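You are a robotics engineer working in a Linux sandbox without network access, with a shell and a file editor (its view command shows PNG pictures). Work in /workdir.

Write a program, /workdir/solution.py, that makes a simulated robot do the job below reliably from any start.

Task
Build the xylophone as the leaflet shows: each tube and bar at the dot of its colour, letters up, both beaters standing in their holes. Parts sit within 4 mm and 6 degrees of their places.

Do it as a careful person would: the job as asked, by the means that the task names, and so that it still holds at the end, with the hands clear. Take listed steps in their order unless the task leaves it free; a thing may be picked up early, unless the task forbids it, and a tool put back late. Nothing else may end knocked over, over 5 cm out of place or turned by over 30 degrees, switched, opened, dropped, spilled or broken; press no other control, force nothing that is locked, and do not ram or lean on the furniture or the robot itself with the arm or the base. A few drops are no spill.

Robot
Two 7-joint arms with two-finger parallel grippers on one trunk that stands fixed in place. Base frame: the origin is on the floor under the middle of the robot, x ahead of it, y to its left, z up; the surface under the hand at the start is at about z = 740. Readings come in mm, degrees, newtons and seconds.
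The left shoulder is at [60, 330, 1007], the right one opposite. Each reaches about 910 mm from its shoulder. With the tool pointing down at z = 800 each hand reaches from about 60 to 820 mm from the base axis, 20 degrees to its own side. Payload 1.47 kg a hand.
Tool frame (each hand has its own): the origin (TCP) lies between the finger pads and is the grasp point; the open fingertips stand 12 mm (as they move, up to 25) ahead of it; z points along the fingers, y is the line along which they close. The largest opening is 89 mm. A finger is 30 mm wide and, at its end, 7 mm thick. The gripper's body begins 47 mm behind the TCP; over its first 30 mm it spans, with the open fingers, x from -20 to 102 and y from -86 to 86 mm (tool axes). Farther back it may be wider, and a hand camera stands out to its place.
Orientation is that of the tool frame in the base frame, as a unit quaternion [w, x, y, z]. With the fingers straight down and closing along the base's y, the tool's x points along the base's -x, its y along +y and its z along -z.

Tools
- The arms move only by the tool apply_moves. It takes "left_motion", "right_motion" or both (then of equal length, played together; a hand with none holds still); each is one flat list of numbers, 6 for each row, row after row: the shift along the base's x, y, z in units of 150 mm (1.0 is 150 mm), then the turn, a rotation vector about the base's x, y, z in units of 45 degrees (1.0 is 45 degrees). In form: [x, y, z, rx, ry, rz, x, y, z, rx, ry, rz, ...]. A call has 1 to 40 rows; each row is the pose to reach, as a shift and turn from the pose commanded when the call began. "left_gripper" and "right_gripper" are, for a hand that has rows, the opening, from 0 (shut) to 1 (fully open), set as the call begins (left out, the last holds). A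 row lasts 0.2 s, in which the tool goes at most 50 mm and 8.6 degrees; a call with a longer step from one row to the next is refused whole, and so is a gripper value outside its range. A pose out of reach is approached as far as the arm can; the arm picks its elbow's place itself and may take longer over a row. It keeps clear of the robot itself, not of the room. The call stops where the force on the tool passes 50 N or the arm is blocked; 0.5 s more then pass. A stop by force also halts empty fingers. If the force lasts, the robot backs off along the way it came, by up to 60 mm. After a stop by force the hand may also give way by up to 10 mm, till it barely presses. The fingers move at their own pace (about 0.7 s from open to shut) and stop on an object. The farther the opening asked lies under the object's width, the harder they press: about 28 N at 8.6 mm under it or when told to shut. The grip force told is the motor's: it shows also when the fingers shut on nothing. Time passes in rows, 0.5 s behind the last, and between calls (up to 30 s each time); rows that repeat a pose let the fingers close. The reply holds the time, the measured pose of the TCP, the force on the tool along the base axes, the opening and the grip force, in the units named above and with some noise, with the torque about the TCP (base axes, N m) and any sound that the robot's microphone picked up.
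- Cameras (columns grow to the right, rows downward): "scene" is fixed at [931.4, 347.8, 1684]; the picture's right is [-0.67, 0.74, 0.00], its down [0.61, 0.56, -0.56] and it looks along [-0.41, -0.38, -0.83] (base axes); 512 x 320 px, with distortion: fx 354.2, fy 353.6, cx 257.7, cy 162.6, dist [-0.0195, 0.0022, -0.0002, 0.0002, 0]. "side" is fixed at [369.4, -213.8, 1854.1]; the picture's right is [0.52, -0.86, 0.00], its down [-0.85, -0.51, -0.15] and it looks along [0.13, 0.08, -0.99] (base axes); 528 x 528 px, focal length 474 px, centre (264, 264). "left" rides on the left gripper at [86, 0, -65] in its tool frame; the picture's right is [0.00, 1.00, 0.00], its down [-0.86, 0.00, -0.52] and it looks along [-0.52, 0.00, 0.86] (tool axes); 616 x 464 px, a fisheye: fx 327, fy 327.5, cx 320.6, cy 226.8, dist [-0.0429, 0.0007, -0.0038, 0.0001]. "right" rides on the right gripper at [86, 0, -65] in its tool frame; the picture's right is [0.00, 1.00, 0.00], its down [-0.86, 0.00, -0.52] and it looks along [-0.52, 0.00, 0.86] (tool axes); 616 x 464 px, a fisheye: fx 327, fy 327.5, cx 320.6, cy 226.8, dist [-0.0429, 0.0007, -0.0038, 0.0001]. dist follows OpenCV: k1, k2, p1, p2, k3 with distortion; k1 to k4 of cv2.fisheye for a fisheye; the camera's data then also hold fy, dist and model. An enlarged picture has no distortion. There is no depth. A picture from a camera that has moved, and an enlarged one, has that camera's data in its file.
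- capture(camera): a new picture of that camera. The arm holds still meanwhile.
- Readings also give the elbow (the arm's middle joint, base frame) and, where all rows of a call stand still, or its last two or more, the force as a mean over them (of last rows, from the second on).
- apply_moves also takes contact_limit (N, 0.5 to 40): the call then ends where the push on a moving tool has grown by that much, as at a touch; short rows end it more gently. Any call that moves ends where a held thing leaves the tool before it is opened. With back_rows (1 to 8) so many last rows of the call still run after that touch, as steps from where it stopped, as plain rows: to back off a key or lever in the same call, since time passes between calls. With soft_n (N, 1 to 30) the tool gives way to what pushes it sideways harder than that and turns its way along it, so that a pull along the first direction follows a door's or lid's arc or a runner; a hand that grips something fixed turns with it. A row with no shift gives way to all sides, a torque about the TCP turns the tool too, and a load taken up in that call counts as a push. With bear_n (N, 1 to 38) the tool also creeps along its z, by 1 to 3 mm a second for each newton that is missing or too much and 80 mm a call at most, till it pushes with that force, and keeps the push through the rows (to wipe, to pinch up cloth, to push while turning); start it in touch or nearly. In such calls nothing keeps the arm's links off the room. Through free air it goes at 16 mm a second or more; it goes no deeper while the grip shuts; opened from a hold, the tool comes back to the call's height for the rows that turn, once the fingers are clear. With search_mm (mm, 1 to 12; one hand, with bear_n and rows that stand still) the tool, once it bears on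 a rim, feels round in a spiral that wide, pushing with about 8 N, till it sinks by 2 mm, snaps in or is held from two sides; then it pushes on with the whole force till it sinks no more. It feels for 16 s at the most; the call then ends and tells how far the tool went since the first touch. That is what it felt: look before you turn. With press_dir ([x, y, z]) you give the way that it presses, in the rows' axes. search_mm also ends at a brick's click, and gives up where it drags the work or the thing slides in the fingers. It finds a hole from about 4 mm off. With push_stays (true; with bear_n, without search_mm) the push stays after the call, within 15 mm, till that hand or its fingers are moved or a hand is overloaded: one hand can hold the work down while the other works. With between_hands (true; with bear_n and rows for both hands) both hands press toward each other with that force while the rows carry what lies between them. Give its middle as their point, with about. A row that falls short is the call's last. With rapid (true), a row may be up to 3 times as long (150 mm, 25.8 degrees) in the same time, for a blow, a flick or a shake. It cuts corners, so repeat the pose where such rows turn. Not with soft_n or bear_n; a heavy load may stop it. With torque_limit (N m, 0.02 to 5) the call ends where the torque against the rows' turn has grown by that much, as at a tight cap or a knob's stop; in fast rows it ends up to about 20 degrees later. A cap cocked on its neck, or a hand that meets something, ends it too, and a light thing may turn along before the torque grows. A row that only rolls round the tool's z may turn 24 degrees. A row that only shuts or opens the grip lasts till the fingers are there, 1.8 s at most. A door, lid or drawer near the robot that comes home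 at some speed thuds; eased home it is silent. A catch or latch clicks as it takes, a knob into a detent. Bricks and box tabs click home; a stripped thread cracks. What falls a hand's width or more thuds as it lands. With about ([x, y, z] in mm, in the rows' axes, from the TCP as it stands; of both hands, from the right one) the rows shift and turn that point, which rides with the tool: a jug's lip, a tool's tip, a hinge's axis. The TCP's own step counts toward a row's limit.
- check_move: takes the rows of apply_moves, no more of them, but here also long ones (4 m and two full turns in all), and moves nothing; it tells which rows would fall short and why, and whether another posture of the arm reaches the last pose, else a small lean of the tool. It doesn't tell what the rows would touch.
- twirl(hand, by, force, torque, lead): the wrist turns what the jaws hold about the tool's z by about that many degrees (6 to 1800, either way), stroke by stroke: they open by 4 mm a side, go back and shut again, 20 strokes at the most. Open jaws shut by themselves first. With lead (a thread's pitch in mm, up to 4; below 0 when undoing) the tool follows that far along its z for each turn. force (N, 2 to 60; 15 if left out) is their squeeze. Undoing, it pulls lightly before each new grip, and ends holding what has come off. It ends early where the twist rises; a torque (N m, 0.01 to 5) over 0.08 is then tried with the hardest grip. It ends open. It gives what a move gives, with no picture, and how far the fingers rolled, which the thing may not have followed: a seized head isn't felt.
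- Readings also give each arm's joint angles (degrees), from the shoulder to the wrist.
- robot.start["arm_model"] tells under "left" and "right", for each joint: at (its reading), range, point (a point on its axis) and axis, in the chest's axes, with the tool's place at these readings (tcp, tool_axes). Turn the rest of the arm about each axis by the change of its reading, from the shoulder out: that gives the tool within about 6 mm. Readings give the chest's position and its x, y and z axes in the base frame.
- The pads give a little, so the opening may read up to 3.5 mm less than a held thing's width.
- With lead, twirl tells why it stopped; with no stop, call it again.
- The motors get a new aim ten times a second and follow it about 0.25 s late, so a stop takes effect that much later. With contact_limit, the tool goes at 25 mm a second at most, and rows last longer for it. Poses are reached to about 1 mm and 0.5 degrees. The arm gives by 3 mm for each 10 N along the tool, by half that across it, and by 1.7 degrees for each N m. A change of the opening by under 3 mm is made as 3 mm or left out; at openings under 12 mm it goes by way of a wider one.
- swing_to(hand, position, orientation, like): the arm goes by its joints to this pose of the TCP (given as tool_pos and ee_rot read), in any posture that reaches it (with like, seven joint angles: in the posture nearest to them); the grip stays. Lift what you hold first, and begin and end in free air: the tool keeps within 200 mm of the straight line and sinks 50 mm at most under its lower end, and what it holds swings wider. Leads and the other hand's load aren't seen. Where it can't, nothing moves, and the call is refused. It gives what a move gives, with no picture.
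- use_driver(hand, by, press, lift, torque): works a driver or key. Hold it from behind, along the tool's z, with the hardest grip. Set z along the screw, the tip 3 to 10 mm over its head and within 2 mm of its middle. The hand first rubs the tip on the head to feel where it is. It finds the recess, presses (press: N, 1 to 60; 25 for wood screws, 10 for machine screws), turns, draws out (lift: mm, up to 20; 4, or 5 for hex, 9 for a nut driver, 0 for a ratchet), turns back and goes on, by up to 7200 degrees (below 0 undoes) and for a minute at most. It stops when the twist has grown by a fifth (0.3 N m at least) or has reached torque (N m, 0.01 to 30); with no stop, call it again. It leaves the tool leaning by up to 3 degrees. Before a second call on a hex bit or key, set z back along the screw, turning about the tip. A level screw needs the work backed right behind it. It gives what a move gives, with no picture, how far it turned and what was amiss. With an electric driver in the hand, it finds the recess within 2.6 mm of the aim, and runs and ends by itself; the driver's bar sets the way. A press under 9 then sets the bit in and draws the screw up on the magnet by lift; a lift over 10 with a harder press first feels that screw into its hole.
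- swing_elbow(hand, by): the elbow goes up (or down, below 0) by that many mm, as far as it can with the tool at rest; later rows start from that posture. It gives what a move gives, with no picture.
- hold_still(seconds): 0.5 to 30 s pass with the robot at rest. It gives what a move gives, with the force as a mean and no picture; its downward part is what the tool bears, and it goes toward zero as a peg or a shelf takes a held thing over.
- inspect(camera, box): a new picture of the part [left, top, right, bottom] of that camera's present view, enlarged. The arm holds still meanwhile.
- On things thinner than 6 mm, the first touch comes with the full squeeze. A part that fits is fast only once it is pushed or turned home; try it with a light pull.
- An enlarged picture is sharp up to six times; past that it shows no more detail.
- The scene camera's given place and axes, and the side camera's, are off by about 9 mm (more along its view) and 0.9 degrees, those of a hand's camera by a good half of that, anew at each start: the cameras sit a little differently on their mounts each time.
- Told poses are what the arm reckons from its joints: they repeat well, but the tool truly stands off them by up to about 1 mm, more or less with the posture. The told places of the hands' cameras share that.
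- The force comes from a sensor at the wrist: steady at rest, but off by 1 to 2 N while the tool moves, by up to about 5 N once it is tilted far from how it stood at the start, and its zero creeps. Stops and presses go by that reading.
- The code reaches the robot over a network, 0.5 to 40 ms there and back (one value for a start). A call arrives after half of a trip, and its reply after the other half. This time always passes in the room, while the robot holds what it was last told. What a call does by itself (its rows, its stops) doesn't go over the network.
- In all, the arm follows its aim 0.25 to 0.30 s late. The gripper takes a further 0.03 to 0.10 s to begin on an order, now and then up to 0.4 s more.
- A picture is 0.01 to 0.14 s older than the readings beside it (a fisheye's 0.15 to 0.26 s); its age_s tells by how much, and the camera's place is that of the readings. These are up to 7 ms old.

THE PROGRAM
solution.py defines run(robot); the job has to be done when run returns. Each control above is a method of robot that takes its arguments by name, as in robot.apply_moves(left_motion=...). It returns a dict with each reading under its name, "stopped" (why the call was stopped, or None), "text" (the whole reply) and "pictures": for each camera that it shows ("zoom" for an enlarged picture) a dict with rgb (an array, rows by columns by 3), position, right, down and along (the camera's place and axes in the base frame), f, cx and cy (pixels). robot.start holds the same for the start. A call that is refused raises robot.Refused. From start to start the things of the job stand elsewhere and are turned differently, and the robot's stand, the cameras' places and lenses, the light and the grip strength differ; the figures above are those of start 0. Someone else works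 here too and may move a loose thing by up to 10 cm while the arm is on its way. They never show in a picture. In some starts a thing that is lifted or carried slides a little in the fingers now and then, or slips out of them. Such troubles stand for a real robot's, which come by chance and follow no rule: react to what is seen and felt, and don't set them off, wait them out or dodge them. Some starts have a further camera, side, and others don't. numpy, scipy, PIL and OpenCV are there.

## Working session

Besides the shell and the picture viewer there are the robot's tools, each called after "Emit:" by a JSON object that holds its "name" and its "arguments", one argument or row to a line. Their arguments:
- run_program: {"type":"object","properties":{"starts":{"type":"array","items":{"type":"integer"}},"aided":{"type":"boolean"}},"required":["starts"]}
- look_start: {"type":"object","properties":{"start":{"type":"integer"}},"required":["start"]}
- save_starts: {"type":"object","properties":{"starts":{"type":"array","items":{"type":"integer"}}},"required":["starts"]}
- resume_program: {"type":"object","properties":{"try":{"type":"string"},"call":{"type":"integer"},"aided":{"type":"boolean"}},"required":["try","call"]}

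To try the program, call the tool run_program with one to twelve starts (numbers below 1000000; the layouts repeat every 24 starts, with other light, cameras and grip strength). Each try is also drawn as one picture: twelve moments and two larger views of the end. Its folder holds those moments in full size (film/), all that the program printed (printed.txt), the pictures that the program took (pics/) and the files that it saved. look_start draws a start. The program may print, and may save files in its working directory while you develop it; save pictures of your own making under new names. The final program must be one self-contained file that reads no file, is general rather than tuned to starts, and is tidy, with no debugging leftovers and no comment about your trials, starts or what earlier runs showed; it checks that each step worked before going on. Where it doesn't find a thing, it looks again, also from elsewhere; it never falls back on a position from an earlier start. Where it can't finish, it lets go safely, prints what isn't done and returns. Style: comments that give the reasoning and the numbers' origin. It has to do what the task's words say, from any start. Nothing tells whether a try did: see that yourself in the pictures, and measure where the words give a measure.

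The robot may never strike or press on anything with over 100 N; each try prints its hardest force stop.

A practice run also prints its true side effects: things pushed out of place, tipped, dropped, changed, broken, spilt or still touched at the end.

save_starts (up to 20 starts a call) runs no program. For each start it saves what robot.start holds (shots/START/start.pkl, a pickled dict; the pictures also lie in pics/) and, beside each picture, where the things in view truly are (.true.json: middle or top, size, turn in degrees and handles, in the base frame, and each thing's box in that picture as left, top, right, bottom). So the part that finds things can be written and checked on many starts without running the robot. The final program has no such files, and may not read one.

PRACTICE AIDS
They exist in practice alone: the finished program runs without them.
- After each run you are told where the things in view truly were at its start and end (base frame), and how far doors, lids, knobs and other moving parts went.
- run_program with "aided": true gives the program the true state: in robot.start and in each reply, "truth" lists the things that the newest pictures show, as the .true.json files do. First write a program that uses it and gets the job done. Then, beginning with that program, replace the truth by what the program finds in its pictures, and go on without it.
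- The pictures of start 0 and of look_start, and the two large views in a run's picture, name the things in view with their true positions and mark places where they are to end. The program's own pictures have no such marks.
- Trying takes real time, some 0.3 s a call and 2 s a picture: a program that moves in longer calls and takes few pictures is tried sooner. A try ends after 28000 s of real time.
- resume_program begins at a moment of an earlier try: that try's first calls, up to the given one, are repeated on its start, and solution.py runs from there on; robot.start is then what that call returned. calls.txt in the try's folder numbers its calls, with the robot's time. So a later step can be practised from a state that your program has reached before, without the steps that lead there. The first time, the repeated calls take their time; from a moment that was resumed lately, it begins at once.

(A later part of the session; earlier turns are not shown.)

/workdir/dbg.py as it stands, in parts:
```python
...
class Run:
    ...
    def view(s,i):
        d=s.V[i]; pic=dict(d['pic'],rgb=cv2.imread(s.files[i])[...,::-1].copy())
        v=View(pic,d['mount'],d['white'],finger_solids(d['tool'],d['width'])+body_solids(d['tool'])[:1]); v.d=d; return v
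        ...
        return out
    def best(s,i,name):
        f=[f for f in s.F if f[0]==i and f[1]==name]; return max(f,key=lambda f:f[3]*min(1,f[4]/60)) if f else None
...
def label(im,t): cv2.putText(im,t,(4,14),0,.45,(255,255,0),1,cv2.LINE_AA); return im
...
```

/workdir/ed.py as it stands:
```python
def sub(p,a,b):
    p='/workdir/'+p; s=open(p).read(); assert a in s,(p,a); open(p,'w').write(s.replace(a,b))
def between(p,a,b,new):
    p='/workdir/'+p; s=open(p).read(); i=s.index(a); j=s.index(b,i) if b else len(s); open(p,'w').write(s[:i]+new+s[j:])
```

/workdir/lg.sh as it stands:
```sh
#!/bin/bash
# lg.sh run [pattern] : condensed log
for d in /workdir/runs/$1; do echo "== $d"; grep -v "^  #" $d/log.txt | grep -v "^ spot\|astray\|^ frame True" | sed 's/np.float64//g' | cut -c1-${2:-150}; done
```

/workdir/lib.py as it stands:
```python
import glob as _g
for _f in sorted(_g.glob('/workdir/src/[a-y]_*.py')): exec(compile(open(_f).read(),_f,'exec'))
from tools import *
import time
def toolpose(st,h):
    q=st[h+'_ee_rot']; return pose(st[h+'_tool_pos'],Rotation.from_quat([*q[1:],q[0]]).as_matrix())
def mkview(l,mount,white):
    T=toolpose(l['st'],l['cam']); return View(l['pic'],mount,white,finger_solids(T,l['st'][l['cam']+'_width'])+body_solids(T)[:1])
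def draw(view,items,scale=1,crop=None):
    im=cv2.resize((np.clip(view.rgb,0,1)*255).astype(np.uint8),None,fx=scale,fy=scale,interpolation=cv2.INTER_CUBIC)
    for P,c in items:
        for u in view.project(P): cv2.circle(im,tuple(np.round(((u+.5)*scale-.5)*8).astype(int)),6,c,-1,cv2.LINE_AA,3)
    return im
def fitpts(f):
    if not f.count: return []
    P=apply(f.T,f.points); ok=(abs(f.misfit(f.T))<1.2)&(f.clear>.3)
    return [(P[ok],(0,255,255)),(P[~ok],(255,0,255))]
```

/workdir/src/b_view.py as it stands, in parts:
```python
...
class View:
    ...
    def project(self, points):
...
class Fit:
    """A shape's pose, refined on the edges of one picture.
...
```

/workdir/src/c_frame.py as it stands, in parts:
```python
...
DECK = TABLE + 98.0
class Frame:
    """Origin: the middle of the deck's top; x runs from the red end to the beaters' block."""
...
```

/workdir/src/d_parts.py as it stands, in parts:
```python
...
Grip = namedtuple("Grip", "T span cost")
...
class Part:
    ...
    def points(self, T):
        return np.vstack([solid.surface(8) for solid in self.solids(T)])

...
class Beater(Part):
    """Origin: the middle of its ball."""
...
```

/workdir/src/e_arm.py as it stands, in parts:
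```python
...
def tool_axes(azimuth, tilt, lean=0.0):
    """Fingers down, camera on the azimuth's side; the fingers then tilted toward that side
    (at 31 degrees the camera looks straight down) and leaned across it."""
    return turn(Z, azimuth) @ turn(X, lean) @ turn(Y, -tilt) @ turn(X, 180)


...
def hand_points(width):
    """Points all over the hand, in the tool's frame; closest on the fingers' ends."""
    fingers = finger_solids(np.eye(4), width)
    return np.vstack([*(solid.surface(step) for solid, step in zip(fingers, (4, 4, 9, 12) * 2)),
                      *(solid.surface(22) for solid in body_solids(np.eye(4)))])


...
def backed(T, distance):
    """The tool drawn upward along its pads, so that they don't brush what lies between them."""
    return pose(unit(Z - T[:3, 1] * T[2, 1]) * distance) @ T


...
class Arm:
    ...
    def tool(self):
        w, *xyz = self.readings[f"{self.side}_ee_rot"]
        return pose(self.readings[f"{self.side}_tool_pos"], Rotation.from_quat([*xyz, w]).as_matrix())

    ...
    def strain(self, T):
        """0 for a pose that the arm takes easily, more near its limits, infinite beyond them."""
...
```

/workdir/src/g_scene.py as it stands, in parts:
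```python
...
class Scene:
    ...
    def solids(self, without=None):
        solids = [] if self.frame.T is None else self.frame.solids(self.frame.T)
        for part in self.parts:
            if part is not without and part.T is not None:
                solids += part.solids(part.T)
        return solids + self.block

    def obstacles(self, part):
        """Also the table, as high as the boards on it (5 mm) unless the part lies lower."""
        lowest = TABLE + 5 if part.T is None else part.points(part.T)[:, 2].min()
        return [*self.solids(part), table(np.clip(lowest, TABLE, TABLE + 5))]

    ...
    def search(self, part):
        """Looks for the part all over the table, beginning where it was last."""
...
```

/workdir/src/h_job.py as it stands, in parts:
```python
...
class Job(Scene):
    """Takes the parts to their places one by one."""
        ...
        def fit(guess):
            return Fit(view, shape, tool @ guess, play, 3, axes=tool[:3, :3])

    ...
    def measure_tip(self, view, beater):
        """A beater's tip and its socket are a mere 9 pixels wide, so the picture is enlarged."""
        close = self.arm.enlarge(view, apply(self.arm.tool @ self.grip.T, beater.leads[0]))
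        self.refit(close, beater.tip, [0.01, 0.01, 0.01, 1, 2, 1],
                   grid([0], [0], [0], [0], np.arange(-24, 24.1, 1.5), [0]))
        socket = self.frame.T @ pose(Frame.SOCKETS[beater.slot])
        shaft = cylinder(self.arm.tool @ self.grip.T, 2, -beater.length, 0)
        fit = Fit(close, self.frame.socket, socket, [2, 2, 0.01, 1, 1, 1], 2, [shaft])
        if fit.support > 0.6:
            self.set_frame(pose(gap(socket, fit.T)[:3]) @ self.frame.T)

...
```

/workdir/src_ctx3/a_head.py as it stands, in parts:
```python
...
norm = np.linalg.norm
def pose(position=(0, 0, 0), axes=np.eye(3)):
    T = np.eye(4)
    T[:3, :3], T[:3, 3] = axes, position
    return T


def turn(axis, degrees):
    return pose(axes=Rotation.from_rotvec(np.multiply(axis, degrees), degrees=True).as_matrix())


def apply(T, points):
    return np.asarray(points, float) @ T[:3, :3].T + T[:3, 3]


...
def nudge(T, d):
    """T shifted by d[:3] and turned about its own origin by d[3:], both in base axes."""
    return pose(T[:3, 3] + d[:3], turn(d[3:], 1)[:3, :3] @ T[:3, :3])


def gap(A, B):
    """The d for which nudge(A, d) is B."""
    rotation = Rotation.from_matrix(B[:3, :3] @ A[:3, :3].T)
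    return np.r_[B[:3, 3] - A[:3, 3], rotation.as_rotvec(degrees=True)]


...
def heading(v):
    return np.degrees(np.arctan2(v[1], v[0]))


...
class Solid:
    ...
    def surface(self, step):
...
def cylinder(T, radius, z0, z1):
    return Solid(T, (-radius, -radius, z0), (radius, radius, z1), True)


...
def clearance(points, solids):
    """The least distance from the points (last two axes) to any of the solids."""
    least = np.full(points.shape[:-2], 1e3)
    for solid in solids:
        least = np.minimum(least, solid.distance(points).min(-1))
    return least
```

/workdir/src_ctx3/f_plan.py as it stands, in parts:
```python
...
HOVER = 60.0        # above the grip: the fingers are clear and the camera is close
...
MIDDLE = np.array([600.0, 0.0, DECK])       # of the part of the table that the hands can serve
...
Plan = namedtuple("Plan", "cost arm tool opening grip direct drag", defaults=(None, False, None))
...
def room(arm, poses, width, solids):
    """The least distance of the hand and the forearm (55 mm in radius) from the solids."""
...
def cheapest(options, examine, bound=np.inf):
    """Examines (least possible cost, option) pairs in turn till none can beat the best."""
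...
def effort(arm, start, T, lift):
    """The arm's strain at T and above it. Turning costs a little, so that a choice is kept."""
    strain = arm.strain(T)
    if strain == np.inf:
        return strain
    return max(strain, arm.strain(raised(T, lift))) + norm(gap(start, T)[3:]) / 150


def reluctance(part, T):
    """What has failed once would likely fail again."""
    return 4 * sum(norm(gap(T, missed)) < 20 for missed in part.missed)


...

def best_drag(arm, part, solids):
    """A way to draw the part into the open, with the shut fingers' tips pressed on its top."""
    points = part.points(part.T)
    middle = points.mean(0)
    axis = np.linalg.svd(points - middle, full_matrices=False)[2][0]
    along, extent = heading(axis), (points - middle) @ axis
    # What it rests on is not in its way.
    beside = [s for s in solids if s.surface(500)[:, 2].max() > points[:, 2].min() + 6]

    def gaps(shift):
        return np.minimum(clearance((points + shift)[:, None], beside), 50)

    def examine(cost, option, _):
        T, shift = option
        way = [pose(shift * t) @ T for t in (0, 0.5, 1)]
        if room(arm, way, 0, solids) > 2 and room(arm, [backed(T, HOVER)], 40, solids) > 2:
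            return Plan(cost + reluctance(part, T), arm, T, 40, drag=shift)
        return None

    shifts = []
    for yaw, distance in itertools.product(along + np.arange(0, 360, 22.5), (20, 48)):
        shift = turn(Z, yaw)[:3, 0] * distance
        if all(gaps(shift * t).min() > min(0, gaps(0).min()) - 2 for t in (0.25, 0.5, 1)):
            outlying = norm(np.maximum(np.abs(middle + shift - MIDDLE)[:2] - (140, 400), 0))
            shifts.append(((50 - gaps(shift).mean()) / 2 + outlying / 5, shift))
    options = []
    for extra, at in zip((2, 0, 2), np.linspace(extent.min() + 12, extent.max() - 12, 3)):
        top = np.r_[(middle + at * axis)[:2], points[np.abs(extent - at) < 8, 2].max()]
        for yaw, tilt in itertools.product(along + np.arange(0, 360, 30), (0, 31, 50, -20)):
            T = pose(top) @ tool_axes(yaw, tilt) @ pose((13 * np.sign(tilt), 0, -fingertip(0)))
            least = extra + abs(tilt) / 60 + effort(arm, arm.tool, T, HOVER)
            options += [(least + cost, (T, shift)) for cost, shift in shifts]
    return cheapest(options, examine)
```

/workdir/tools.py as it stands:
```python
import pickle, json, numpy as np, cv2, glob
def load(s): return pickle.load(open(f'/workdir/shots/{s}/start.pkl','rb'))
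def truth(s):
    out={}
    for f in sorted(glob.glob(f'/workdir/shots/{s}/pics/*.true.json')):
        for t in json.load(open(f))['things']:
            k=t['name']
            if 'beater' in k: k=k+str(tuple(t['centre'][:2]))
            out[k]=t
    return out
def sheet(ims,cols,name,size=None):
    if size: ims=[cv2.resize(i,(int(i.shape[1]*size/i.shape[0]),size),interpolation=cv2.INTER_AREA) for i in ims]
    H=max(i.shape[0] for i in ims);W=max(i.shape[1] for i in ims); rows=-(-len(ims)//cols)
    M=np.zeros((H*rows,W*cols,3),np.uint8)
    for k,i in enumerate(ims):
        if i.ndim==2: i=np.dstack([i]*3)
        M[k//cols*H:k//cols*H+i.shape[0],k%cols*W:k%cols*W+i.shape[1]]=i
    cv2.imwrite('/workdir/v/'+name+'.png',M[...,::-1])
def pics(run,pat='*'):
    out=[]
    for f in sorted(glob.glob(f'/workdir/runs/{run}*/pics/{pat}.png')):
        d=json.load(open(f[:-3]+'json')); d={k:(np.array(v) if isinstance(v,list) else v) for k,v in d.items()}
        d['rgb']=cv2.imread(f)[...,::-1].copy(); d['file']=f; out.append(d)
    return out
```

```bash
cd /workdir; for s in 2 5 7; do ./lg.sh 014_start$s 130 | awk '/INSTALL beater 1/{f=1} f' | grep -v "CHECK v.*bar"; done; ./lg.sh 014_start6 130 | awk '/INSTALL purple bar/{f=1} f' | head -30; grep -c MISS runs/014*/log.txt;  grep "CHECK-NO" runs/014*/log.txt
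```

```text
INSTALL beater 1 call 339 cpu 97
 close v76 0.94 [769 327 917] err[0 0 -1] tilt0/0
 PICK 2.5 l az30 tilt31 lean-0 open 40 direct
 grip v77 1.00/25 [0.7 0.6 -1.6 0 0 0] err[0 -1 0] tilt0/1
 tip v78 [0 0 0 0 -0.1 0] sup 0.76 socket 0.71 [-0.8 -0.3] err[0 -1 0] tilt0/1
 grip v79 0.96/24 [0.7 0 0.4 0 0 0] err[0 -1 0] tilt0/0
 tip v80 [0 0 0 0 0 0] sup 0.97 socket 0.94 [-0.1 -0.6] err[0 -1 0] tilt0/0
 peck in az-14 tilt31 lean0
 let go [786 52 964] tilt 0
 CHECK v81 beater 1 0.9 [2.6 1.5 0.8 0 0 0] err[2 -1 1] tilt0/1
INSTALL beater 2 call 364 cpu 98
 close v82 0.96 [769 247 917] err[0 1 0] tilt0/0
 PICK 3.5 l az-45 tilt61 lean-0 open 40 direct
 grip v83 0.96/26 [1.4 0.5 0.4 0 0 0] err[1 0 0] tilt0/1
 tip v84 [0 0 0 0 -0.4 -0.1] sup 0.73 socket 0.19 [0 0] err[0 0 0] tilt1/1
 grip v85 1.00/26 [-0.5 0 -0.2 0 0 0] err[0 0 0] tilt0/0
 tip v86 [0 0 0 0 0 0] sup 0.96 socket 0.92 [-1.3 0.9] err[0 0 0] tilt0/0
 peck in az16 tilt61 lean0
 let go [805 -15 964] tilt 0
 CHECK v87 beater 2 0.97 [5.6 -1.3 0 0 0 0] err[3 -1 0] tilt0/2
 CHECK v90 beater 1 0.95 [3.4 1.6 -1.8 0 0 0] err[3 0 -2] tilt0/1
 CHECK v90 beater 2 1.0 [4.9 -1.3 -1.4 0 0 0] err[3 -1 -1] tilt0/2
END call 401 cpu 101
INSTALL beater 1 call 304 cpu 66
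 close v62 1.0 [722 295 917] err[-1 0 0] tilt0/0
 PICK 1.2 l az15 tilt24 lean-0 open 40 direct
 grip v63 0.96/25 [0.6 0.2 -1.5 0 0 0] err[-1 -1 1] tilt0/1
 tip v64 [0 0 0 -0.4 -0.1 -0.2] sup 0.80 socket 0.57 [0 0] err[-1 -1 1] tilt1/1
 grip v65 0.92/25 [0.6 0 -0.7 0 0 0] err[-1 -1 2] tilt0/0
 tip v66 [0 0 0 -0.1 -0.1 -0.1] sup 0.69 socket 1.00 [-0.4 -0.5] err[-1 -1 2] tilt0/0
 peck MISS az-14 tilt24 lean-0
 grip v67 1.00/25 [-0.1 0 0.3 0 0 0] err[-1 -1 1] tilt0/0
 tip v68 [0 0 0 0.1 0.3 0] sup 0.86 socket 0.60 [0 0] err[-1 -1 1] tilt0/0
 grip v69 0.96/26 [-0.1 0.5 -0.1 0 0 0] err[-1 -1 1] tilt0/0
 tip v70 [0 0 0 0 0.1 0] sup 0.98 socket 0.96 [-0.4 -0.9] err[-1 -1 1] tilt0/0
 peck in az-14 tilt23 lean-0
 let go [745 28 964] tilt 0
 CHECK v71 beater 1 0.95 [0.2 1.1 1.9 0 0 0] err[-1 -1 2] tilt0/0
INSTALL beater 2 call 339 cpu 69
 close v72 1.0 [723 377 917] err[0 -2 -1] tilt2/2
 PICK 2.3 l az-30 tilt31 lean2 open 40 direct
 grip v73 0.85/26 [0.7 0.3 -1 0 0 0] err[0 0 1] tilt0/1
 tip v74 [0 0 0 -0.2 -0.7 -0.1] sup 0.98 socket 0.62 [-0.5 0] err[-1 0 1] tilt1/1
 grip v75 1.00/25 [-0.1 -0.1 -0.3 0 0 0] err[-2 0 1] tilt0/0
 tip v76 [0 0 0 0 0 0] sup 0.92 socket 0.97 [-0.4 -0.5] err[-2 0 1] tilt0/0
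 peck in az-29 tilt31 lean-0
 let go [747 -40 964] tilt 0
 CHECK v77 beater 2 0.93 [0.5 0.8 -0.9 0 0 0] err[-2 0 0] tilt0/0
 CHECK v80 beater 1 1.0 [-0.6 0.1 -0.9 0 0 0] err[0 0 0] tilt0/0
 CHECK v80 beater 2 1.0 [-0.1 0.3 -0.4 0 0 0] err[-1 -1 1] tilt0/0
END call 376 cpu 71
INSTALL beater 1 call 307 cpu 67
 close v63 0.85 [704 244 917] err[-1 -1 0] tilt0/0
 PICK 0.2 l az0 tilt15 lean-0 open 40 direct
 grip v64 0.92/25 [1.3 0.4 -2 0 0 0] err[0 -1 1] tilt0/0
 tip v65 [0 0 0 -0.3 0 -0.1] sup 0.67 socket 0.73 [-0.6 -0.5] err[0 -1 1] tilt0/0
 grip v66 0.91/25 [-0.1 0.3 0.2 0 0 0] err[0 -1 2] tilt0/0
 tip v67 [0 0 0 0 0 0] sup 0.90 socket 0.91 [-0.3 -0.4] err[0 -1 2] tilt0/0
 peck in az-18 tilt15 lean-0
 let go [461 -28 964] tilt 0
 CHECK v68 beater 1 0.93 [-0.7 1.9 1.3 0 0 0] err[0 -1 1] tilt0/1
INSTALL beater 2 call 332 cpu 69
 close v69 0.98 [707 328 918] err[-1 0 -1] tilt1/2
 PICK 0.0 l az-15 tilt14 lean1 open 40 direct
 grip v70 1.00/26 [1.1 0.5 -1.3 0 0 0] err[0 -1 1] tilt0/1
 tip v71 [0 0 0 -0.4 -0.6 -0.1] sup 0.60 socket 0.77 [-0.7 -0.4] err[-1 -1 1] tilt1/1
 grip v72 1.00/26 [0.4 0 -0.2 0 0 0] err[-1 -1 2] tilt0/0
 tip v73 [0 0 0 -0.1 0 0] sup 0.93 socket 1.00 [-0.6 0.2] err[-1 -1 2] tilt0/0
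 peck in az-18 tilt16 lean-1
 let go [483 38 965] tilt 0
 CHECK v74 beater 2 0.91 [-1.7 -1.5 0.9 0 0 0] err[-1 -2 1] tilt0/1
 CHECK v77 beater 1 1.0 [-1.2 0.5 -0.2 0 0 0] err[-1 -1 1] tilt0/0
 CHECK v77 beater 2 1.0 [-2.1 -1.4 -0.9 0 0 0] err[-2 -2 -1] tilt0/1
END call 369 cpu 71
INSTALL purple bar call 281 cpu 77
 close v58 0.93 [697 -330 767] err[0 0 0] tilt1/0
 PICK 3.2 r az91 tilt16 lean-1 open 48 direct
SETBACK #290 the right arm was stopped: stopped in row 12 (right hand): the held thing left the tool
 SPOT v59 purple bar 1.0 [721 -206 743] err[-1 2 -1] tilt175/173
 close v60 0.98 [721 -209 741] err[-1 0 -3] tilt173/173
 close v61 0.99 [723 -208 742] err[0 1 -2] tilt174/173
SETBACK #302 no hand has room and reach to take it
SETBACK #304 no hand has room and reach to take it
SETBACK #306 no hand has room and reach to take it
INSTALL beater 1 call 308 cpu 131
 close v62 0.98 [704 242 918] err[0 -3 0] tilt0/0
 PICK 3.7 l az30 tilt61 lean0 open 40 direct
 grip v63 1.00/27 [1.1 1 0.5 0 0 0] err[-1 -2 0] tilt0/1
 tip v64 [0 0 0 0.1 -0.3 0.2] sup 0.63 socket 0.00 [0 0] err[-2 -2 0] tilt0/1
 grip v65 1.00/26 [-0.1 -0.1 -0.1 0 0 0] err[-1 -2 0] tilt0/0
 tip v66 [0 0 0 0 0 0] sup 0.93 socket 0.56 [0 0] err[-1 -2 0] tilt0/0
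 peck MISS az-9 tilt62 lean0
 grip v67 1.00/27 [0 0.2 0 0 0 0] err[-2 -2 1] tilt0/1
 tip v68 [0 0 0 0 -0.2 0.1] sup 0.69 socket 0.00 [0 0] err[-2 -2 1] tilt0/1
 grip v69 1.00/26 [0.5 -0.1 -0.2 0 0 0] err[-1 -1 1] tilt0/1
 tip v70 [0 0 0 0 0 0] sup 0.90 socket 0.44 [0 0] err[-1 -1 1] tilt0/1
 peck MISS az-8 tilt62 lean1
 grip v71 1.00/27 [-0.1 0.3 -0.2 0 0 0] err[-1 -3 1] tilt0/1
 tip v72 [0 0 0 0.2 -0.6 0.3] sup 0.71 socket 0.00 [0 0] err[-1 -2 1] tilt1/1
 grip v73 1.00/26 [0.2 -0.4 -0.3 0 0 0] err[-2 -2 1] tilt0/1
 tip v74 [0 0 0 0 0.1 -0.1] sup 0.92 socket 0.46 [0 0] err[-2 -2 1] tilt0/1
 peck MISS az-8 tilt62 lean1
 grip v75 1.00/27 [-0.1 0.3 0.5 0 0 0] err[-1 -2 1] tilt0/1
 tip v76 [0 0 0 0 -0.1 0.1] sup 0.69 socket 0.00 [0 0] err[-1 -2 1] tilt0/1
runs/014_start2/log.txt:1
runs/014_start5/log.txt:1
runs/014_start6/log.txt:7
runs/014_start7/log.txt:0
```

```bash
cd /workdir && ./lg.sh 014_start6 130 | awk '/INSTALL purple bar/{f=1} f' | tail -n +31 | grep -v "^ grip" | head -50; cat > dz.py <<'E'
from dbg import *
# dz.py run view... : enlarged views with tip and socket fits
ims=[]
for a in sys.argv[1:]:
    if not a.isdigit(): r=Run(a); continue
    i=int(a); v=r.view(i); b=Beater(0); t=max((f for f in r.F if f[0]==i and f[1]=='tip'),key=lambda f:f[3]); f=Fit(v,b.tip,t[2],[.01]*6,.5)
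    s=[f for f in r.F if f[0]==i and f[1]=='<lambda>'][-1]; g=Fit(v,Frame().socket,s[2],[.01]*6,.5,[cylinder(t[2],2,-173,0)])
    c=v.project(apply(t[2],b.leads[0])); k=4; M=np.array([[k,0,200-k*c[0]],[0,k,200-k*c[1]]]); im=cv2.warpAffine((np.clip(v.rgb,0,1)*255).astype(np.uint8),M,(400,400),flags=cv2.INTER_CUBIC)
    for P,col in fitpts(f)+fitpts(g):
        for u in v.project(P): cv2.circle(im,tuple(np.round((u@M[:,:2].T+M[:,2])*8).astype(int)),9,col,-1,cv2.LINE_AA,3)
    ims.append(label(im,f'{a} {t[3]:.2f} {s[3]:.2f}'))
sheet(ims,4,'a')
E
python3 dbg.py 014_start6 59: 61: 65: ; cp v/a.png v/b.png; python3 dz.py 014_start6 64 66 70 74 014_start7 71 65 014_start5 66 70
```

```text
 tip v78 [0 0 0 0 0 0] sup 0.91 socket 0.37 [0 0] err[-1 -2 1] tilt0/1
 peck MISS az-8 tilt62 lean1
 tip v80 [0 0 0 0 0.2 0] sup 0.65 socket 0.00 [0 0] err[-2 -2 1] tilt0/0
 tip v82 [0 0 0 0 0 -0.1] sup 0.94 socket 0.49 [0 0] err[-1 -2 1] tilt0/0
 peck MISS az-8 tilt62 lean1
 tip v84 [0 0 0 0 -0.4 0] sup 0.71 socket 0.00 [0 0] err[-2 -2 1] tilt0/0
 tip v86 [0 0 0 0 0 0] sup 0.90 socket 0.63 [-0.9 -1.9] err[-2 -2 1] tilt0/0
 peck in az-8 tilt62 lean1
 let go [760 -147 964] tilt 0
 CHECK v87 beater 1 1.0 [-4.8 -1.9 -0.4 0 0 0] err[-3 -3 0] tilt0/2
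INSTALL beater 2 call 382 cpu 137
 close v88 0.98 [707 328 918] err[-1 -1 -1] tilt2/2
 PICK 3.3 l az-45 tilt62 lean1 open 40 direct
 tip v90 [0 0 0 0.2 -0.8 0.3] sup 0.79 socket 0.55 [0 0] err[-1 1 1] tilt1/1
 tip v92 [0 0 0 -0.1 0.1 -0.2] sup 0.86 socket 0.60 [0 0] err[-2 0 1] tilt0/0
 peck MISS az-68 tilt62 lean0
 tip v94 [0 0 0 0 1.4 0] sup 0.60 socket 0.40 [0 0] err[-2 0 1] tilt1/1
 tip v96 [0 0 0 -0.1 -0.1 -0.1] sup 0.82 socket 0.53 [0 0] err[-2 0 1] tilt0/0
 peck MISS az-68 tilt60 lean-0
 tip v98 [0 0 0 0.1 -0.5 0.1] sup 0.86 socket 0.36 [0 0] err[-2 -1 1] tilt1/1
 tip v100 [0 0 0 0 0.1 -0.1] sup 0.79 socket 0.56 [0 0] err[-2 0 1] tilt1/0
 peck in az-68 tilt61 lean0
 let go [695 -175 964] tilt 0
 CHECK v101 beater 2 1.0 [-2 5.3 2.3 0 0 0] err[-2 1 2] tilt0/1
 CHECK v102 red bar 0.97 [-0.6 1.5 0.6 0.1 -0.7 -0.2] err[-1 -1 1] tilt1/0
 CHECK v102 orange bar 0.9 [-0.7 0.9 0 -0.2 0.5 -0.5] err[0 0 0] tilt1/0
 CHECK v102 yellow bar 1.0 [-0.1 1.5 0.5 -0.2 -0.1 0] err[0 0 1] tilt0/0
 CHECK v103 green bar 1.0 [-0.9 0.7 1.8 -0.2 0 0] err[-1 -2 2] tilt0/0
 CHECK v103 blue bar 0.96 [-0.5 -0.7 -1.7 0.9 0 -0.1] err[-1 -2 -2] tilt1/0
 CHECK v104 beater 1 0.97 [-3.4 -2.5 -2.3 0 0 0] err[-2 -1 -2] tilt0/2
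 CHECK v104 beater 2 1.0 [-1.2 2.7 -3.2 0 0 0] err[-2 1 -3] tilt0/1
INSTALL purple bar call 439 cpu 141
SETBACK #439 no hand has room and reach to take it
SETBACK #441 no hand has room and reach to take it
SETBACK #443 no hand has room and reach to take it
 CHECK v105 red bar 0.98 [0.3 0.9 0.3 0.2 0.4 0.2] err[-1 0 0] tilt0/0
 CHECK v105 orange bar 0.8 [-0.5 -0.1 -0.5 -0.2 0.6 -0.7] err[-1 0 -1] tilt1/0
 CHECK v105 yellow bar 1.0 [0 0.8 0.9 -0.1 -0.6 0.2] err[0 1 0] tilt1/0
 CHECK v106 green bar 0.95 [-2 -0.4 -0.3 2 -0.2 -0.2] err[-2 0 0] tilt2/0
 CHECK v106 blue bar 0.92 [0.9 -1.6 -0.9 -0.7 -0.1 0.1] err[0 -1 -1] tilt1/0
 CHECK v107 beater 1 0.97 [-3.4 -2.5 -2.3 0 0 0] err[-2 -1 -2] tilt0/2
 CHECK v107 beater 2 1.0 [-1.2 2.7 -3 0 0 0] err[-2 1 -3] tilt0/1
END call 458 cpu 199
```

View /workdir/v/a.png

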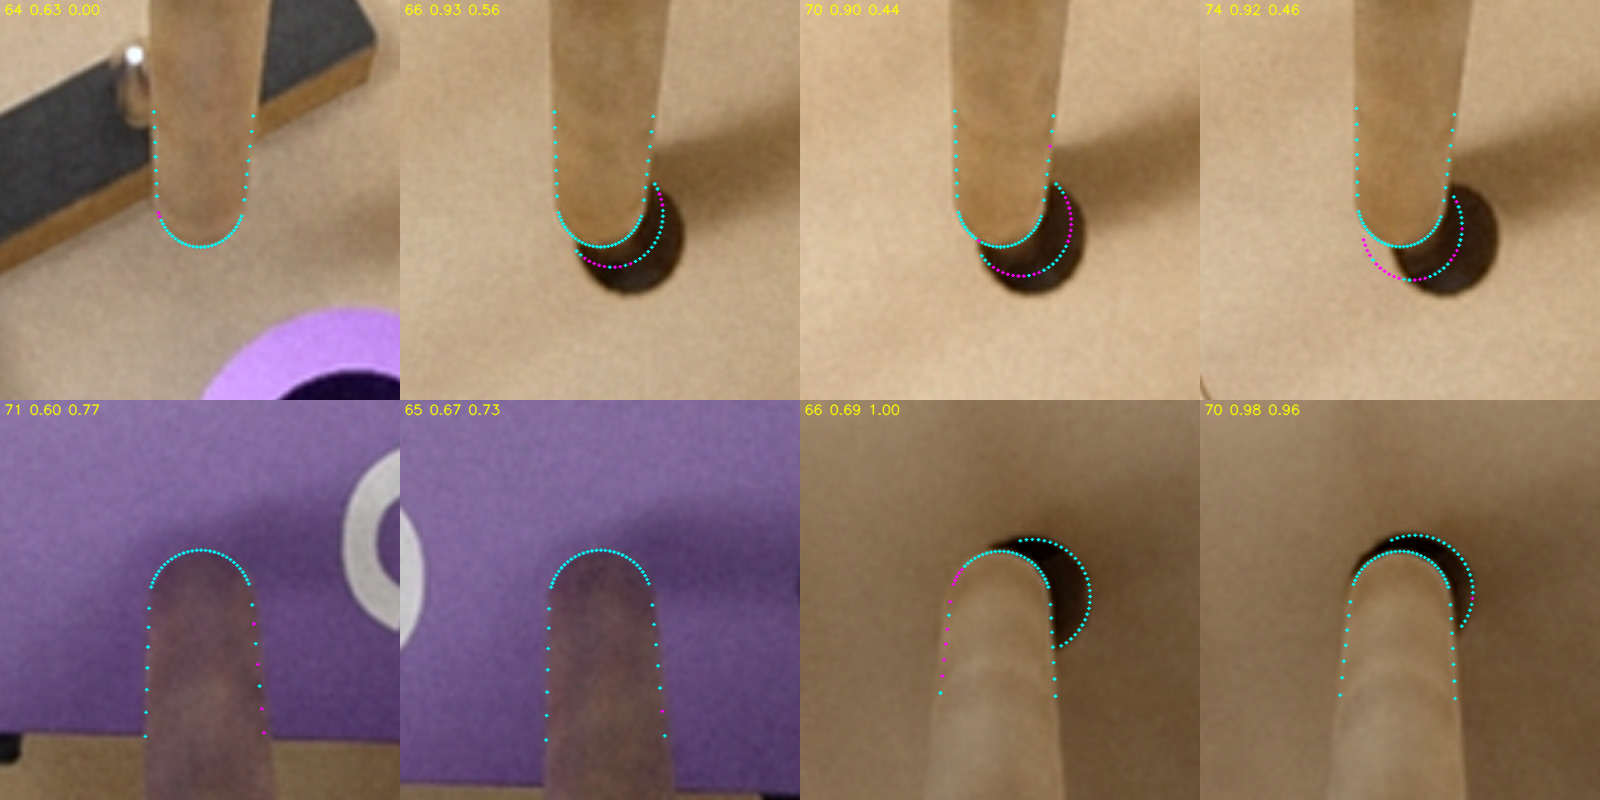

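View /workdir/v/b.png

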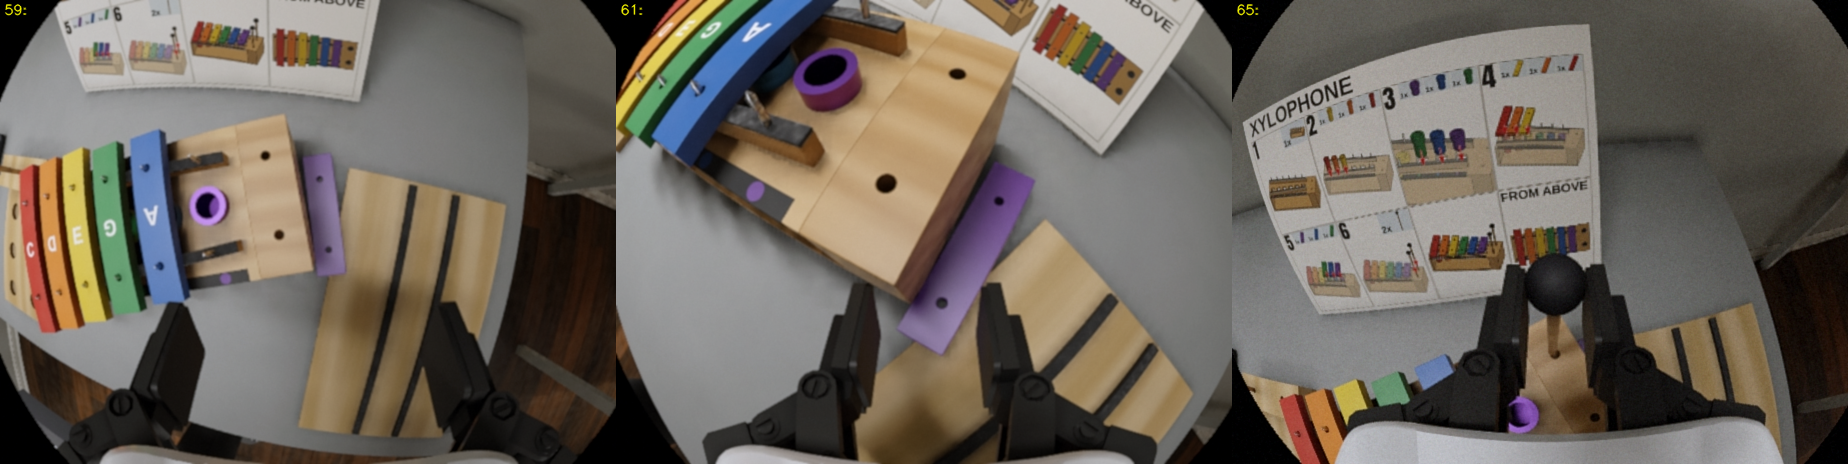

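```bash
cd /workdir && grep -H "left the tool" runs/*/log.txt | grep SETBACK | cut -c1-120; grep -h "^ grip" runs/01[0-4]*/log.txt | python3 -c "
import sys,re
for l in sys.stdin:
    m=re.search(r'\[([^\]]*)\]',l); v=[abs(float(x)) for x in m.group(1).split()]
    if max(v[:3])>3 or max(v[3:])>4: print(l.strip())
" | head -30; cat t8.py
```

```text
runs/009_start0/log.txt:SETBACK the left arm was stopped (stopped in row 6 (left hand): the held thing left the tool; th
runs/010_start1/log.txt:SETBACK the left arm was stopped (stopped in row 9 (left hand): the held thing left the tool; th
runs/010_start1/log.txt:SETBACK the right arm was stopped (stopped in row 5 (right hand): the held thing left the tool; 
runs/010_start1/log.txt:SETBACK the right arm was stopped (stopped in row 5 (right hand): the held thing left the tool; 
runs/010_start1/log.txt:SETBACK the right arm was stopped (stopped in row 9 (right hand): the held thing left the tool; 
runs/012_start1/log.txt:SETBACK #310 the right arm was stopped: stopped in row 4 (right hand): the held thing left the t
runs/014_start6/log.txt:SETBACK #290 the right arm was stopped: stopped in row 12 (right hand): the held thing left the 
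from t5 import *
def plot(J,p,txt):
    im=np.full((300,500,3),40,np.uint8)
    def px(P): return np.stack([250-P[:,1]*.5,(900-P[:,0])*.5],1).astype(int)
    for s in J.solids(p): cv2.polylines(im,[cv2.convexHull(px(s.surface(10)))],True,(200,200,200))
    for s in p.solids(p.T): cv2.polylines(im,[cv2.convexHull(px(s.surface(10)))],True,(255,80,0))
    cv2.putText(im,txt,(4,14),0,.45,(255,255,0)); return im
rng=np.random.default_rng(int(sys.argv[1])); ims=[]; kinds=sys.argv[2]; res=[]
t0=time.time()
while time.time()-t0<float(sys.argv[3]) and len(ims)<9:
    s=int(rng.integers(24)); J=setup(s); k={'t':rng.integers(0,6),'b':rng.integers(6,12),'m':rng.integers(12,14)}[kinds[rng.integers(len(kinds))]]
    for p in J.parts[:k]: p.T=J.frame.T@p.place; p.seated=True
    p=J.parts[k]; T0=p.T
    if T0 is None: continue
    while True:
        xy=T0[:3,3]+(J.frame.T[:3,3]-T0[:3,3])*rng.uniform(0,1)+rng.normal(0,50,3)
        A=p.attitudes[1] if p not in J.bars else np.eye(4)
        p.T=pose((*xy[:2],0))@turn(Z,rng.uniform(0,360))@p.resting(A,TABLE)
        P=p.points(p.T)
        if clearance(P,J.solids(p))>0 and P[:,0].min()>380 and P[:,0].max()<830: break
    r=show(J,p); res.append(r[:4] if r[0] in 'ND' else 'S' if r[0]=='S' else 'direct')
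    if r=='NONE': ims.append(plot(J,p,f'{s} {p.name}'))
import collections; print(collections.Counter(res))
if ims: sheet(ims,3,'a'+sys.argv[1])Traceback (most recent call last):
  File "<string>", line 5, in <module>
    if max(v[:3])>3 or max(v[3:])>4: print(l.strip())
                       ~~~^^^^^^^
ValueError: max() iterable argument is empty
```

```bash
cd /workdir && grep -H "^ grip" runs/01[0-4]*/log.txt | python3 -c "
import sys,re
for l in sys.stdin:
    m=re.search(r'\[([^\]]*)\]',l); v=[abs(float(x)) for x in m.group(1).split()]
    if len(v)==6 and (max(v[:3])>3 or max(v[3:])>4): print(l.strip())
" | head -20; cat t5.py; cat >> dbg.py <<'E'
E
python3 - <<'E'
s=open('/workdir/dbg.py').read()
s=s.replace("    def best(s,i,name):",'''    def job(s,i):
        import types
        st=int(s.dir.split('start')[-1].split('_')[0]); J=Job(types.SimpleNamespace(start=pickle.load(open(f'/workdir/shots/{st%24}/start.pkl','rb'))))
        d=s.V[i]; J.frame.T=d['frame']
        for p,(T,x) in zip(J.parts,d['parts']): p.T,p.seated=T,x
        for a in (J.left,J.right):
            T=d['tool'] if a.side==d['side'] else a.home; x,y,z,w=Rotation.from_matrix(T[:3,:3]).as_quat()
            a.readings.update({a.side+'_tool_pos':T[:3,3],a.side+'_ee_rot':[w,x,y,z],a.side+'_width':d['width']})
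        J.arm=getattr(J,d['side']); J.grip=d['grip'] and Grip(*d['grip']); J.even[:]=30; return J
    def best(s,i,name):''')
open('/workdir/dbg.py','w').write(s)
E
cat > t9.py <<'E'
from dbg import *
r=Run('014_start6'); J=r.job(62); p=J.bars[5]; arm=J.right; solids=J.obstacles(p)
print(p.T.round(2)); P=p.points(p.T); print('lowest',P[:,2].min(),clearance(P,J.solids(p)))
import collections
cnt=collections.Counter(); oroom=room
import lib
def room2(arm,poses,w,solids):
    x=oroom(arm,poses,w,solids); cnt[(len(poses),round(float(x)))]+=1; return x
lib.room=room2
print(best_drag(arm,p,solids)); print(sorted(cnt.items())[-12:])
E
python3 t9.py
```

```text
runs/012_start1/log.txt: grip v76 0.69/101 best1.00 [-0.1 -0.2 -0.1 0.7 -9.9 0.4] err[-10 8 -1] tilt10/1
runs/012_start1/log.txt: grip v77 0.74/75 best1.00 [-0.5 0 0.4 -1.1 5.7 -0.6] err[-4 3 -3] tilt6/9
runs/012_start1/log.txt: grip v78 0.80/96 best1.00 [0.8 0.3 -0.9 -0.1 -4.5 0] err[-4 5 0] tilt4/0
runs/012_start1/log.txt: grip v82 0.71/101 best1.00 [-7.2 0 -0.1 -0.2 1.2 -0.1] err[0 0 -1] tilt1/1
runs/012_start1/log.txt: grip v93 0.75/99 best1.00 [0.5 0 -3 -0.7 -5.6 -0.3] err[-6 5 -2] tilt5/2
runs/012_start8/log.txt: grip v87 0.58/100 best0.85 [5 -0.2 -6 1.6 -5.8 0.8] err[0 1 5] tilt6/6
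runs/012_start8/log.txt: grip v88 0.96/93 [-4.2 0.4 5.2 0.2 1 0.1] err[0 1 0] tilt1/0
runs/014_start6/log.txt: grip v93 0.96/26 [-1.2 0 -3.2 0 0 0] err[-3 2 1] tilt0/1
from lib import *
import sys
import kin
class FakeRobot:
    def __init__(s,st): s.start=st
def setup(s):
    st=load(s); J=Job(FakeRobot(st)); t=truth(s); f=t['xylophone frame']; J.frame.T=pose((*f['centre'][:2],DECK))@turn(Z,f['yaw'])
    for p in J.tubes:
        q=t.get(p.stuff+' resonator'); p.T=pose((*q['centre'][:2],q['foot_top_z'][1])) if q else None
    for p in J.bars:
        q=t.get(p.stuff+' bar')
        if q:
            R=turn(Z,q['yaw'])
            if q['tilt']>10: R=turn(Y,q['tilt'])@R
            p.T=pose(q['centre'])@R@pose(Z*7)
    for p,q in zip(J.beaters,[v for k,v in t.items() if 'beater' in k][:2]): p.T=pose((*q['centre'][:2],918))
    J.note_block(); J.even[:]=40
    for a in (J.left,J.right): a.readings[a.side+'_tool_pos']=a.home[:3,3]; a.readings[a.side+'_ee_rot']=kin.R2q(a.home[:3,:3])
    return J
def show(J,p):
    try: pl=J.plan(p)
    except Setback: return 'NONE'
    T=pl.tool
    return f"{'' if pl.direct else 'S' if pl.grip else 'DRAG'}{pl.cost:.1f}{pl.arm.side[0]}:t{np.degrees(np.arctan2(T[2,0],-T[2,2])):.0f}"+(f"l{np.degrees(np.arcsin(T[2,1])):.0f}" if abs(T[2,1])>.05 else '')
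if __name__=='__main__':
  fall='fall' in sys.argv; rng=np.random.default_rng(0)
  for s in [int(a) for a in sys.argv[1:] if a!='fall']:
    J=setup(s); out=[]; t0=time.time()
    for p in J.parts:
        if p.T is None: out.append('?'); continue
        if fall:
            T0=p.T
            while True:
                xy=T0[:3,3]+(J.frame.T[:3,3]-T0[:3,3])*rng.uniform(0,1)+rng.normal(0,50,3)
                A=p.attitudes[1] if p not in J.bars else [np.eye(4),np.eye(4),turn(Y,90),turn(Y,180)][rng.integers(4)]
                p.T=pose((*xy[:2],0))@turn(Z,rng.uniform(0,360))@p.resting(A,TABLE)
                if clearance(p.points(p.T),J.solids(p))>0 and xy[0]>400: break
            out.append(show(J,p)+f"({clearance(p.points(p.T),J.solids(p)):.0f})")
        else: out.append(show(J,p))
        p.T=J.frame.T@p.place; p.seated=True
    print(s,' '.join(out),round(time.time()-t0,1),flush=True)
[[ 3.2000e-01 -9.5000e-01  2.0000e-02  7.2264e+02]
 [-9.4000e-01 -3.2000e-01 -1.0000e-01 -2.0790e+02]
 [ 1.0000e-01  1.0000e-02 -9.9000e-01  7.4165e+02]
 [ 0.0000e+00  0.0000e+00  0.0000e+00  1.0000e+00]]
lowest 739.3262249684052 0.108677772018126
None
[((3, -7), 7), ((3, -6), 21), ((3, -5), 71), ((3, -4), 51), ((3, -3), 15), ((3, -2), 35), ((3, -1), 20), ((3, 0), 58), ((3, 1), 17), ((3, 2), 27), ((3, 3), 16), ((3, 4), 15)]
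```

```bash
cd /workdir && python3 - <<'E'
from ed import *
between('src/f_plan.py','def best_drag(',None,'''def best_drag(arm, part, solids):
    """A way to draw the part into the open, with the shut fingers' tips pressed on its top."""
    points = part.points(part.T)
    middle = points.mean(0)
    axis = np.linalg.svd(points - middle, full_matrices=False)[2][0]
    along, extent = heading(axis), (points - middle) @ axis
    # What it rests on is not in its way.
    beside = [s for s in solids if s.surface(500)[:, 2].max() > points[:, 2].min() + 6]

    def gaps(shift):
        return np.minimum(clearance((points + shift)[:, None], beside), 50)

    def examine(cost, option, _):
        T, shift = option
        if arm.strain(pose(shift) @ T) < np.inf and room(arm, [pose(shift * t) @ T for t in (0.5, 1)], 0, solids) > 2:
            return Plan(cost, arm, T, 14, drag=shift)
        return None

    shifts = []
    for yaw, distance in itertools.product(along + np.arange(0, 360, 22.5), (20, 48)):
        shift = turn(Z, yaw)[:3, 0] * distance
        if all(gaps(shift * t).min() > min(0, gaps(0).min()) - 2 for t in (0.25, 0.5, 1)):
            outlying = norm(np.maximum(np.abs(middle + shift - MIDDLE)[:2] - (140, 400), 0))
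            shifts.append(((50 - gaps(shift).mean()) / 2 + outlying / 5, shift))
    options = []
    for yaw, tilt, lean in itertools.product(along + np.arange(0, 360, 30), (0, 31, 50, -20), (0, 22, -22, 40, -40)):
        axes = tool_axes(yaw, tilt, lean)
        hand = apply(axes, hand_points(0))
        tip = hand[hand[:, 2] < hand[:, 2].min() + 1].mean(0)
        for extra, at in zip((2, 0, 2), np.linspace(extent.min() + 12, extent.max() - 12, 3)):
            T = pose(np.r_[(middle + at * axis)[:2], points[np.abs(extent - at) < 8, 2].max()] - tip) @ axes
            least = extra + abs(tilt) / 60 + abs(lean) / 20 + effort(arm, arm.tool, T, HOVER)
            if least < np.inf and room(arm, [T], 0, solids) > 2 and room(arm, [backed(T, HOVER)], 14, solids) > 2:
                options += [(least + reluctance(part, T) + cost, (T, shift)) for cost, shift in shifts]
    return cheapest(options, examine)
''')
sub('src/h_job.py',"fit = Fit(close, self.frame.socket, socket, [2, 2, 0.01, 1, 1, 1], 2, [shaft])\n        if fit.support > 0.6:","fit = Fit(close, self.frame.socket, socket, [4, 4, 0.01, 1, 1, 1], 6, [shaft])\n        if fit.support > 0.7:")
E
cat > t9.py <<'E'
from dbg import *
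r=Run('014_start6'); J=r.job(62); p=J.bars[5]; arm=J.right; solids=J.obstacles(p); t=time.time()
pl=best_drag(arm,p,solids); print(pl.cost,pl.drag,pl.tool.round(2),time.time()-t)
for run in ('014_start6','014_start5','014_start2','014_start7'):
  r=Run(run); prev=None
  for i in sorted({f[0] for f in r.F if f[1]=='tip'}):
    v=r.view(i); b=Beater(0); t=max((f for f in r.F if f[0]==i and f[1]=='tip'),key=lambda f:f[3]); F=v.d['frame']
    k=int(np.argmin([norm(apply(F,s)-apply(t[2],b.leads[0])) for s in Frame.SOCKETS])); S=F@pose(Frame.SOCKETS[k]); s=f"{run} {i} h{apply(t[2],b.leads[0])[2]-DECK:.0f} "
    rgb=v.maps['rgb']
    for sig in (0,1.0,1.6):
        v.maps['rgb']=cv2.GaussianBlur(rgb,(0,0),sig) if sig else rgb
        g=Fit(v,Frame().socket,S,[4,4,.01,1,1,1],6,[cylinder(t[2],2,-173,0)])
        R=v.d['tool'][:3,:3]; fs=[Fit(v,b.tip,nudge(t[2],np.r_[0,0,0,R[:,1]*a]),[.01,.01,.01,1,2,1],3,axes=R) for a in np.arange(-24,24.1,1.5)]
        near=[norm(gap(f.T,t[2]))<.3 for f in fs]
        s+=f" | S {g.support:.2f} {gap(S,g.T)[:2].round(1)} tip {max([f.support for f,n in zip(fs,near) if n]+[0]):.2f}/{max([f.support for f,n in zip(fs,near) if not n]):.2f}"
    print(s)
E
python3 t9.py
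```

```text
2.5950643756374667 [ 15.27456911 -45.50480786   0.        ] [[ 6.4000e-01  7.0000e-01  3.3000e-01  7.1930e+02]
 [ 2.9000e-01 -6.1000e-01  7.3000e-01 -2.1632e+02]
 [ 7.1000e-01 -3.7000e-01 -6.0000e-01  7.8501e+02]
 [ 0.0000e+00  0.0000e+00  0.0000e+00  1.0000e+00]] 1.9586312770843506
014_start6 64 h55  | S 0.00 [0. 0.] tip 0.63/0.44 | S 0.00 [0. 0.] tip 0.54/0.36 | S 0.00 [0. 0.] tip 0.41/0.34
014_start6 66 h10  | S 0.87 [-2.6 -2.6] tip 0.93/0.38 | S 0.87 [-2.6 -2.6] tip 0.88/0.29 | S 0.90 [-2.6 -2.6] tip 0.84/0.22
014_start6 68 h55  | S 0.00 [0. 0.] tip 0.69/0.43 | S 0.00 [0. 0.] tip 0.53/0.32 | S 0.00 [0. 0.] tip 0.43/0.29
014_start6 70 h10  | S 0.79 [-2.1 -2. ] tip 0.92/0.35 | S 0.82 [-2.1 -2. ] tip 0.89/0.30 | S 0.85 [-2.1 -2. ] tip 0.84/0.24
014_start6 72 h54  | S 0.00 [0. 0.] tip 0.71/0.45 | S 0.00 [0. 0.] tip 0.59/0.37 | S 0.00 [0. 0.] tip 0.48/0.30
014_start6 74 h10  | S 0.80 [-2.4 -3.1] tip 0.92/0.32 | S 0.83 [-2.5 -3. ] tip 0.86/0.25 | S 0.88 [-2.5 -3. ] tip 0.82/0.22
014_start6 76 h53  | S 0.00 [0. 0.] tip 0.69/0.47 | S 0.00 [0. 0.] tip 0.57/0.37 | S 0.00 [0. 0.] tip 0.40/0.26
014_start6 78 h10  | S 0.79 [-2.7 -3.1] tip 0.91/0.32 | S 0.82 [-2.7 -3.2] tip 0.85/0.28 | S 0.90 [-2.7 -3.2] tip 0.81/0.26
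014_start6 80 h53  | S 0.00 [0. 0.] tip 0.65/0.41 | S 0.00 [0. 0.] tip 0.48/0.36 | S 0.00 [0. 0.] tip 0.42/0.35
014_start6 82 h11  | S 0.78 [-2.3 -2.3] tip 0.94/0.35 | S 0.82 [-2.3 -2.4] tip 0.89/0.28 | S 0.88 [-2.3 -2.4] tip 0.86/0.26
014_start6 84 h54  | S 0.00 [0. 0.] tip 0.71/0.48 | S 0.00 [0. 0.] tip 0.59/0.39 | S 0.00 [0. 0.] tip 0.52/0.31
014_start6 86 h10  | S 0.95 [-2.5 -2.9] tip 0.90/0.36 | S 0.92 [-2.5 -2.9] tip 0.88/0.30 | S 0.92 [-2.5 -2.9] tip 0.85/0.27
014_start6 90 h55  | S 0.49 [ 1.1 -0.5] tip 0.79/0.44 | S 0.29 [ 1.1 -0.5] tip 0.61/0.30 | S 0.14 [ 1.8 -0.6] tip 0.45/0.30
014_start6 92 h10  | S 0.97 [-3.   1.7] tip 0.86/0.43 | S 0.97 [-3.   1.7] tip 0.76/0.35 | S 0.97 [-2.9  1.7] tip 0.66/0.34
014_start6 94 h53  | S 0.38 [-0.7 -1.2] tip 0.60/0.41 | S 0.10 [2.3 0.1] tip 0.00/0.32 | S 0.06 [-0.9  1.7] tip 0.00/0.31
014_start6 96 h10  | S 0.93 [-2.8  1.6] tip 0.82/0.50 | S 0.95 [-2.8  1.6] tip 0.73/0.42 | S 0.97 [-2.7  1.6] tip 0.71/0.39
014_start6 98 h55  | S 0.42 [-0.6  2.3] tip 0.86/0.41 | S 0.11 [ 2.1 -0.3] tip 0.71/0.36 | S 0.05 [ 0.5 -0.2] tip 0.57/0.29
014_start6 100 h10  | S 0.91 [-2.5  1.7] tip 0.79/0.60 | S 0.93 [-2.5  1.7] tip 0.67/0.36 | S 0.93 [-2.5  1.7] tip 0.66/0.57
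014_start5 64 h55  | S 0.68 [-0.5 -0.6] tip 0.81/0.55 | S 0.62 [-0.4 -0.6] tip 0.64/0.35 | S 0.70 [-0.5 -0.6] tip 0.55/0.32
014_start5 66 h10  | S 1.00 [-0.4 -0.5] tip 0.69/0.35 | S 1.00 [-0.3 -0.4] tip 0.61/0.30 | S 1.00 [-0.2 -0.4] tip 0.61/0.28
014_start5 68 h54  | S 0.68 [-0.5 -0.6] tip 0.86/0.62 | S 0.67 [-0.5 -0.6] tip 0.79/0.50 | S 0.65 [-0.5 -0.6] tip 0.72/0.37
014_start5 70 h10  | S 0.96 [-0.4 -0.9] tip 0.98/0.35 | S 0.96 [-0.4 -0.8] tip 0.94/0.30 | S 0.89 [-0.4 -0.8] tip 0.93/0.27
014_start5 74 h55  | S 0.62 [-0.6  0. ] tip 0.98/0.49 | S 0.72 [-0.7 -0.2] tip 1.00/0.46 | S 0.77 [-0.7 -0.1] tip 0.98/0.46
014_start5 76 h10  | S 0.97 [-0.4 -0.5] tip 0.92/0.39 | S 0.93 [-0.4 -0.4] tip 0.88/0.30 | S 0.87 [-0.4 -0.4] tip 0.84/0.29
014_start2 78 h57  | S 0.63 [-0.4 -0.6] tip 0.76/0.45 | S 0.68 [-0.5 -0.7] tip 0.78/0.36 | S 0.68 [-0.5 -0.7] tip 0.76/0.29
014_start2 80 h9  | S 0.94 [-0.  -0.6] tip 0.97/0.35 | S 0.91 [-0.  -0.6] tip 0.93/0.28 | S 0.91 [-0.  -0.6] tip 0.94/0.30
014_start2 84 h55  | S 0.31 [-1.3 -1.5] tip 0.73/0.53 | S 0.00 [-1.3  3.1] tip 0.65/0.40 | S 0.00 [-0.5  3.3] tip 0.59/0.27
014_start2 86 h10  | S 0.92 [-1.3  0.9] tip 0.96/0.52 | S 0.92 [-1.3  0.9] tip 0.95/0.31 | S 0.89 [-1.2  0.8] tip 0.92/0.31
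014_start7 65 h56  | S 0.72 [-0.6 -0.5] tip 0.67/0.47 | S 0.87 [-0.7 -0.6] tip 0.59/0.36 | S 0.93 [-0.7 -0.5] tip 0.53/0.29
014_start7 67 h10  | S 0.91 [-0.3 -0.4] tip 0.90/0.69 | S 0.91 [-0.3 -0.4] tip 0.86/0.59 | S 0.89 [-0.3 -0.4] tip 0.85/0.29
014_start7 71 h56  | S 0.72 [-0.7 -0.4] tip 0.60/0.46 | S 0.80 [-0.7 -0.4] tip 0.44/0.28 | S 1.00 [-0.8 -0.4] tip 0.33/0.24
014_start7 73 h10  | S 1.00 [-0.6  0.2] tip 0.93/0.37 | S 1.00 [-0.6  0.2] tip 0.91/0.53 | S 1.00 [-0.5  0.2] tip 0.90/0.59
```

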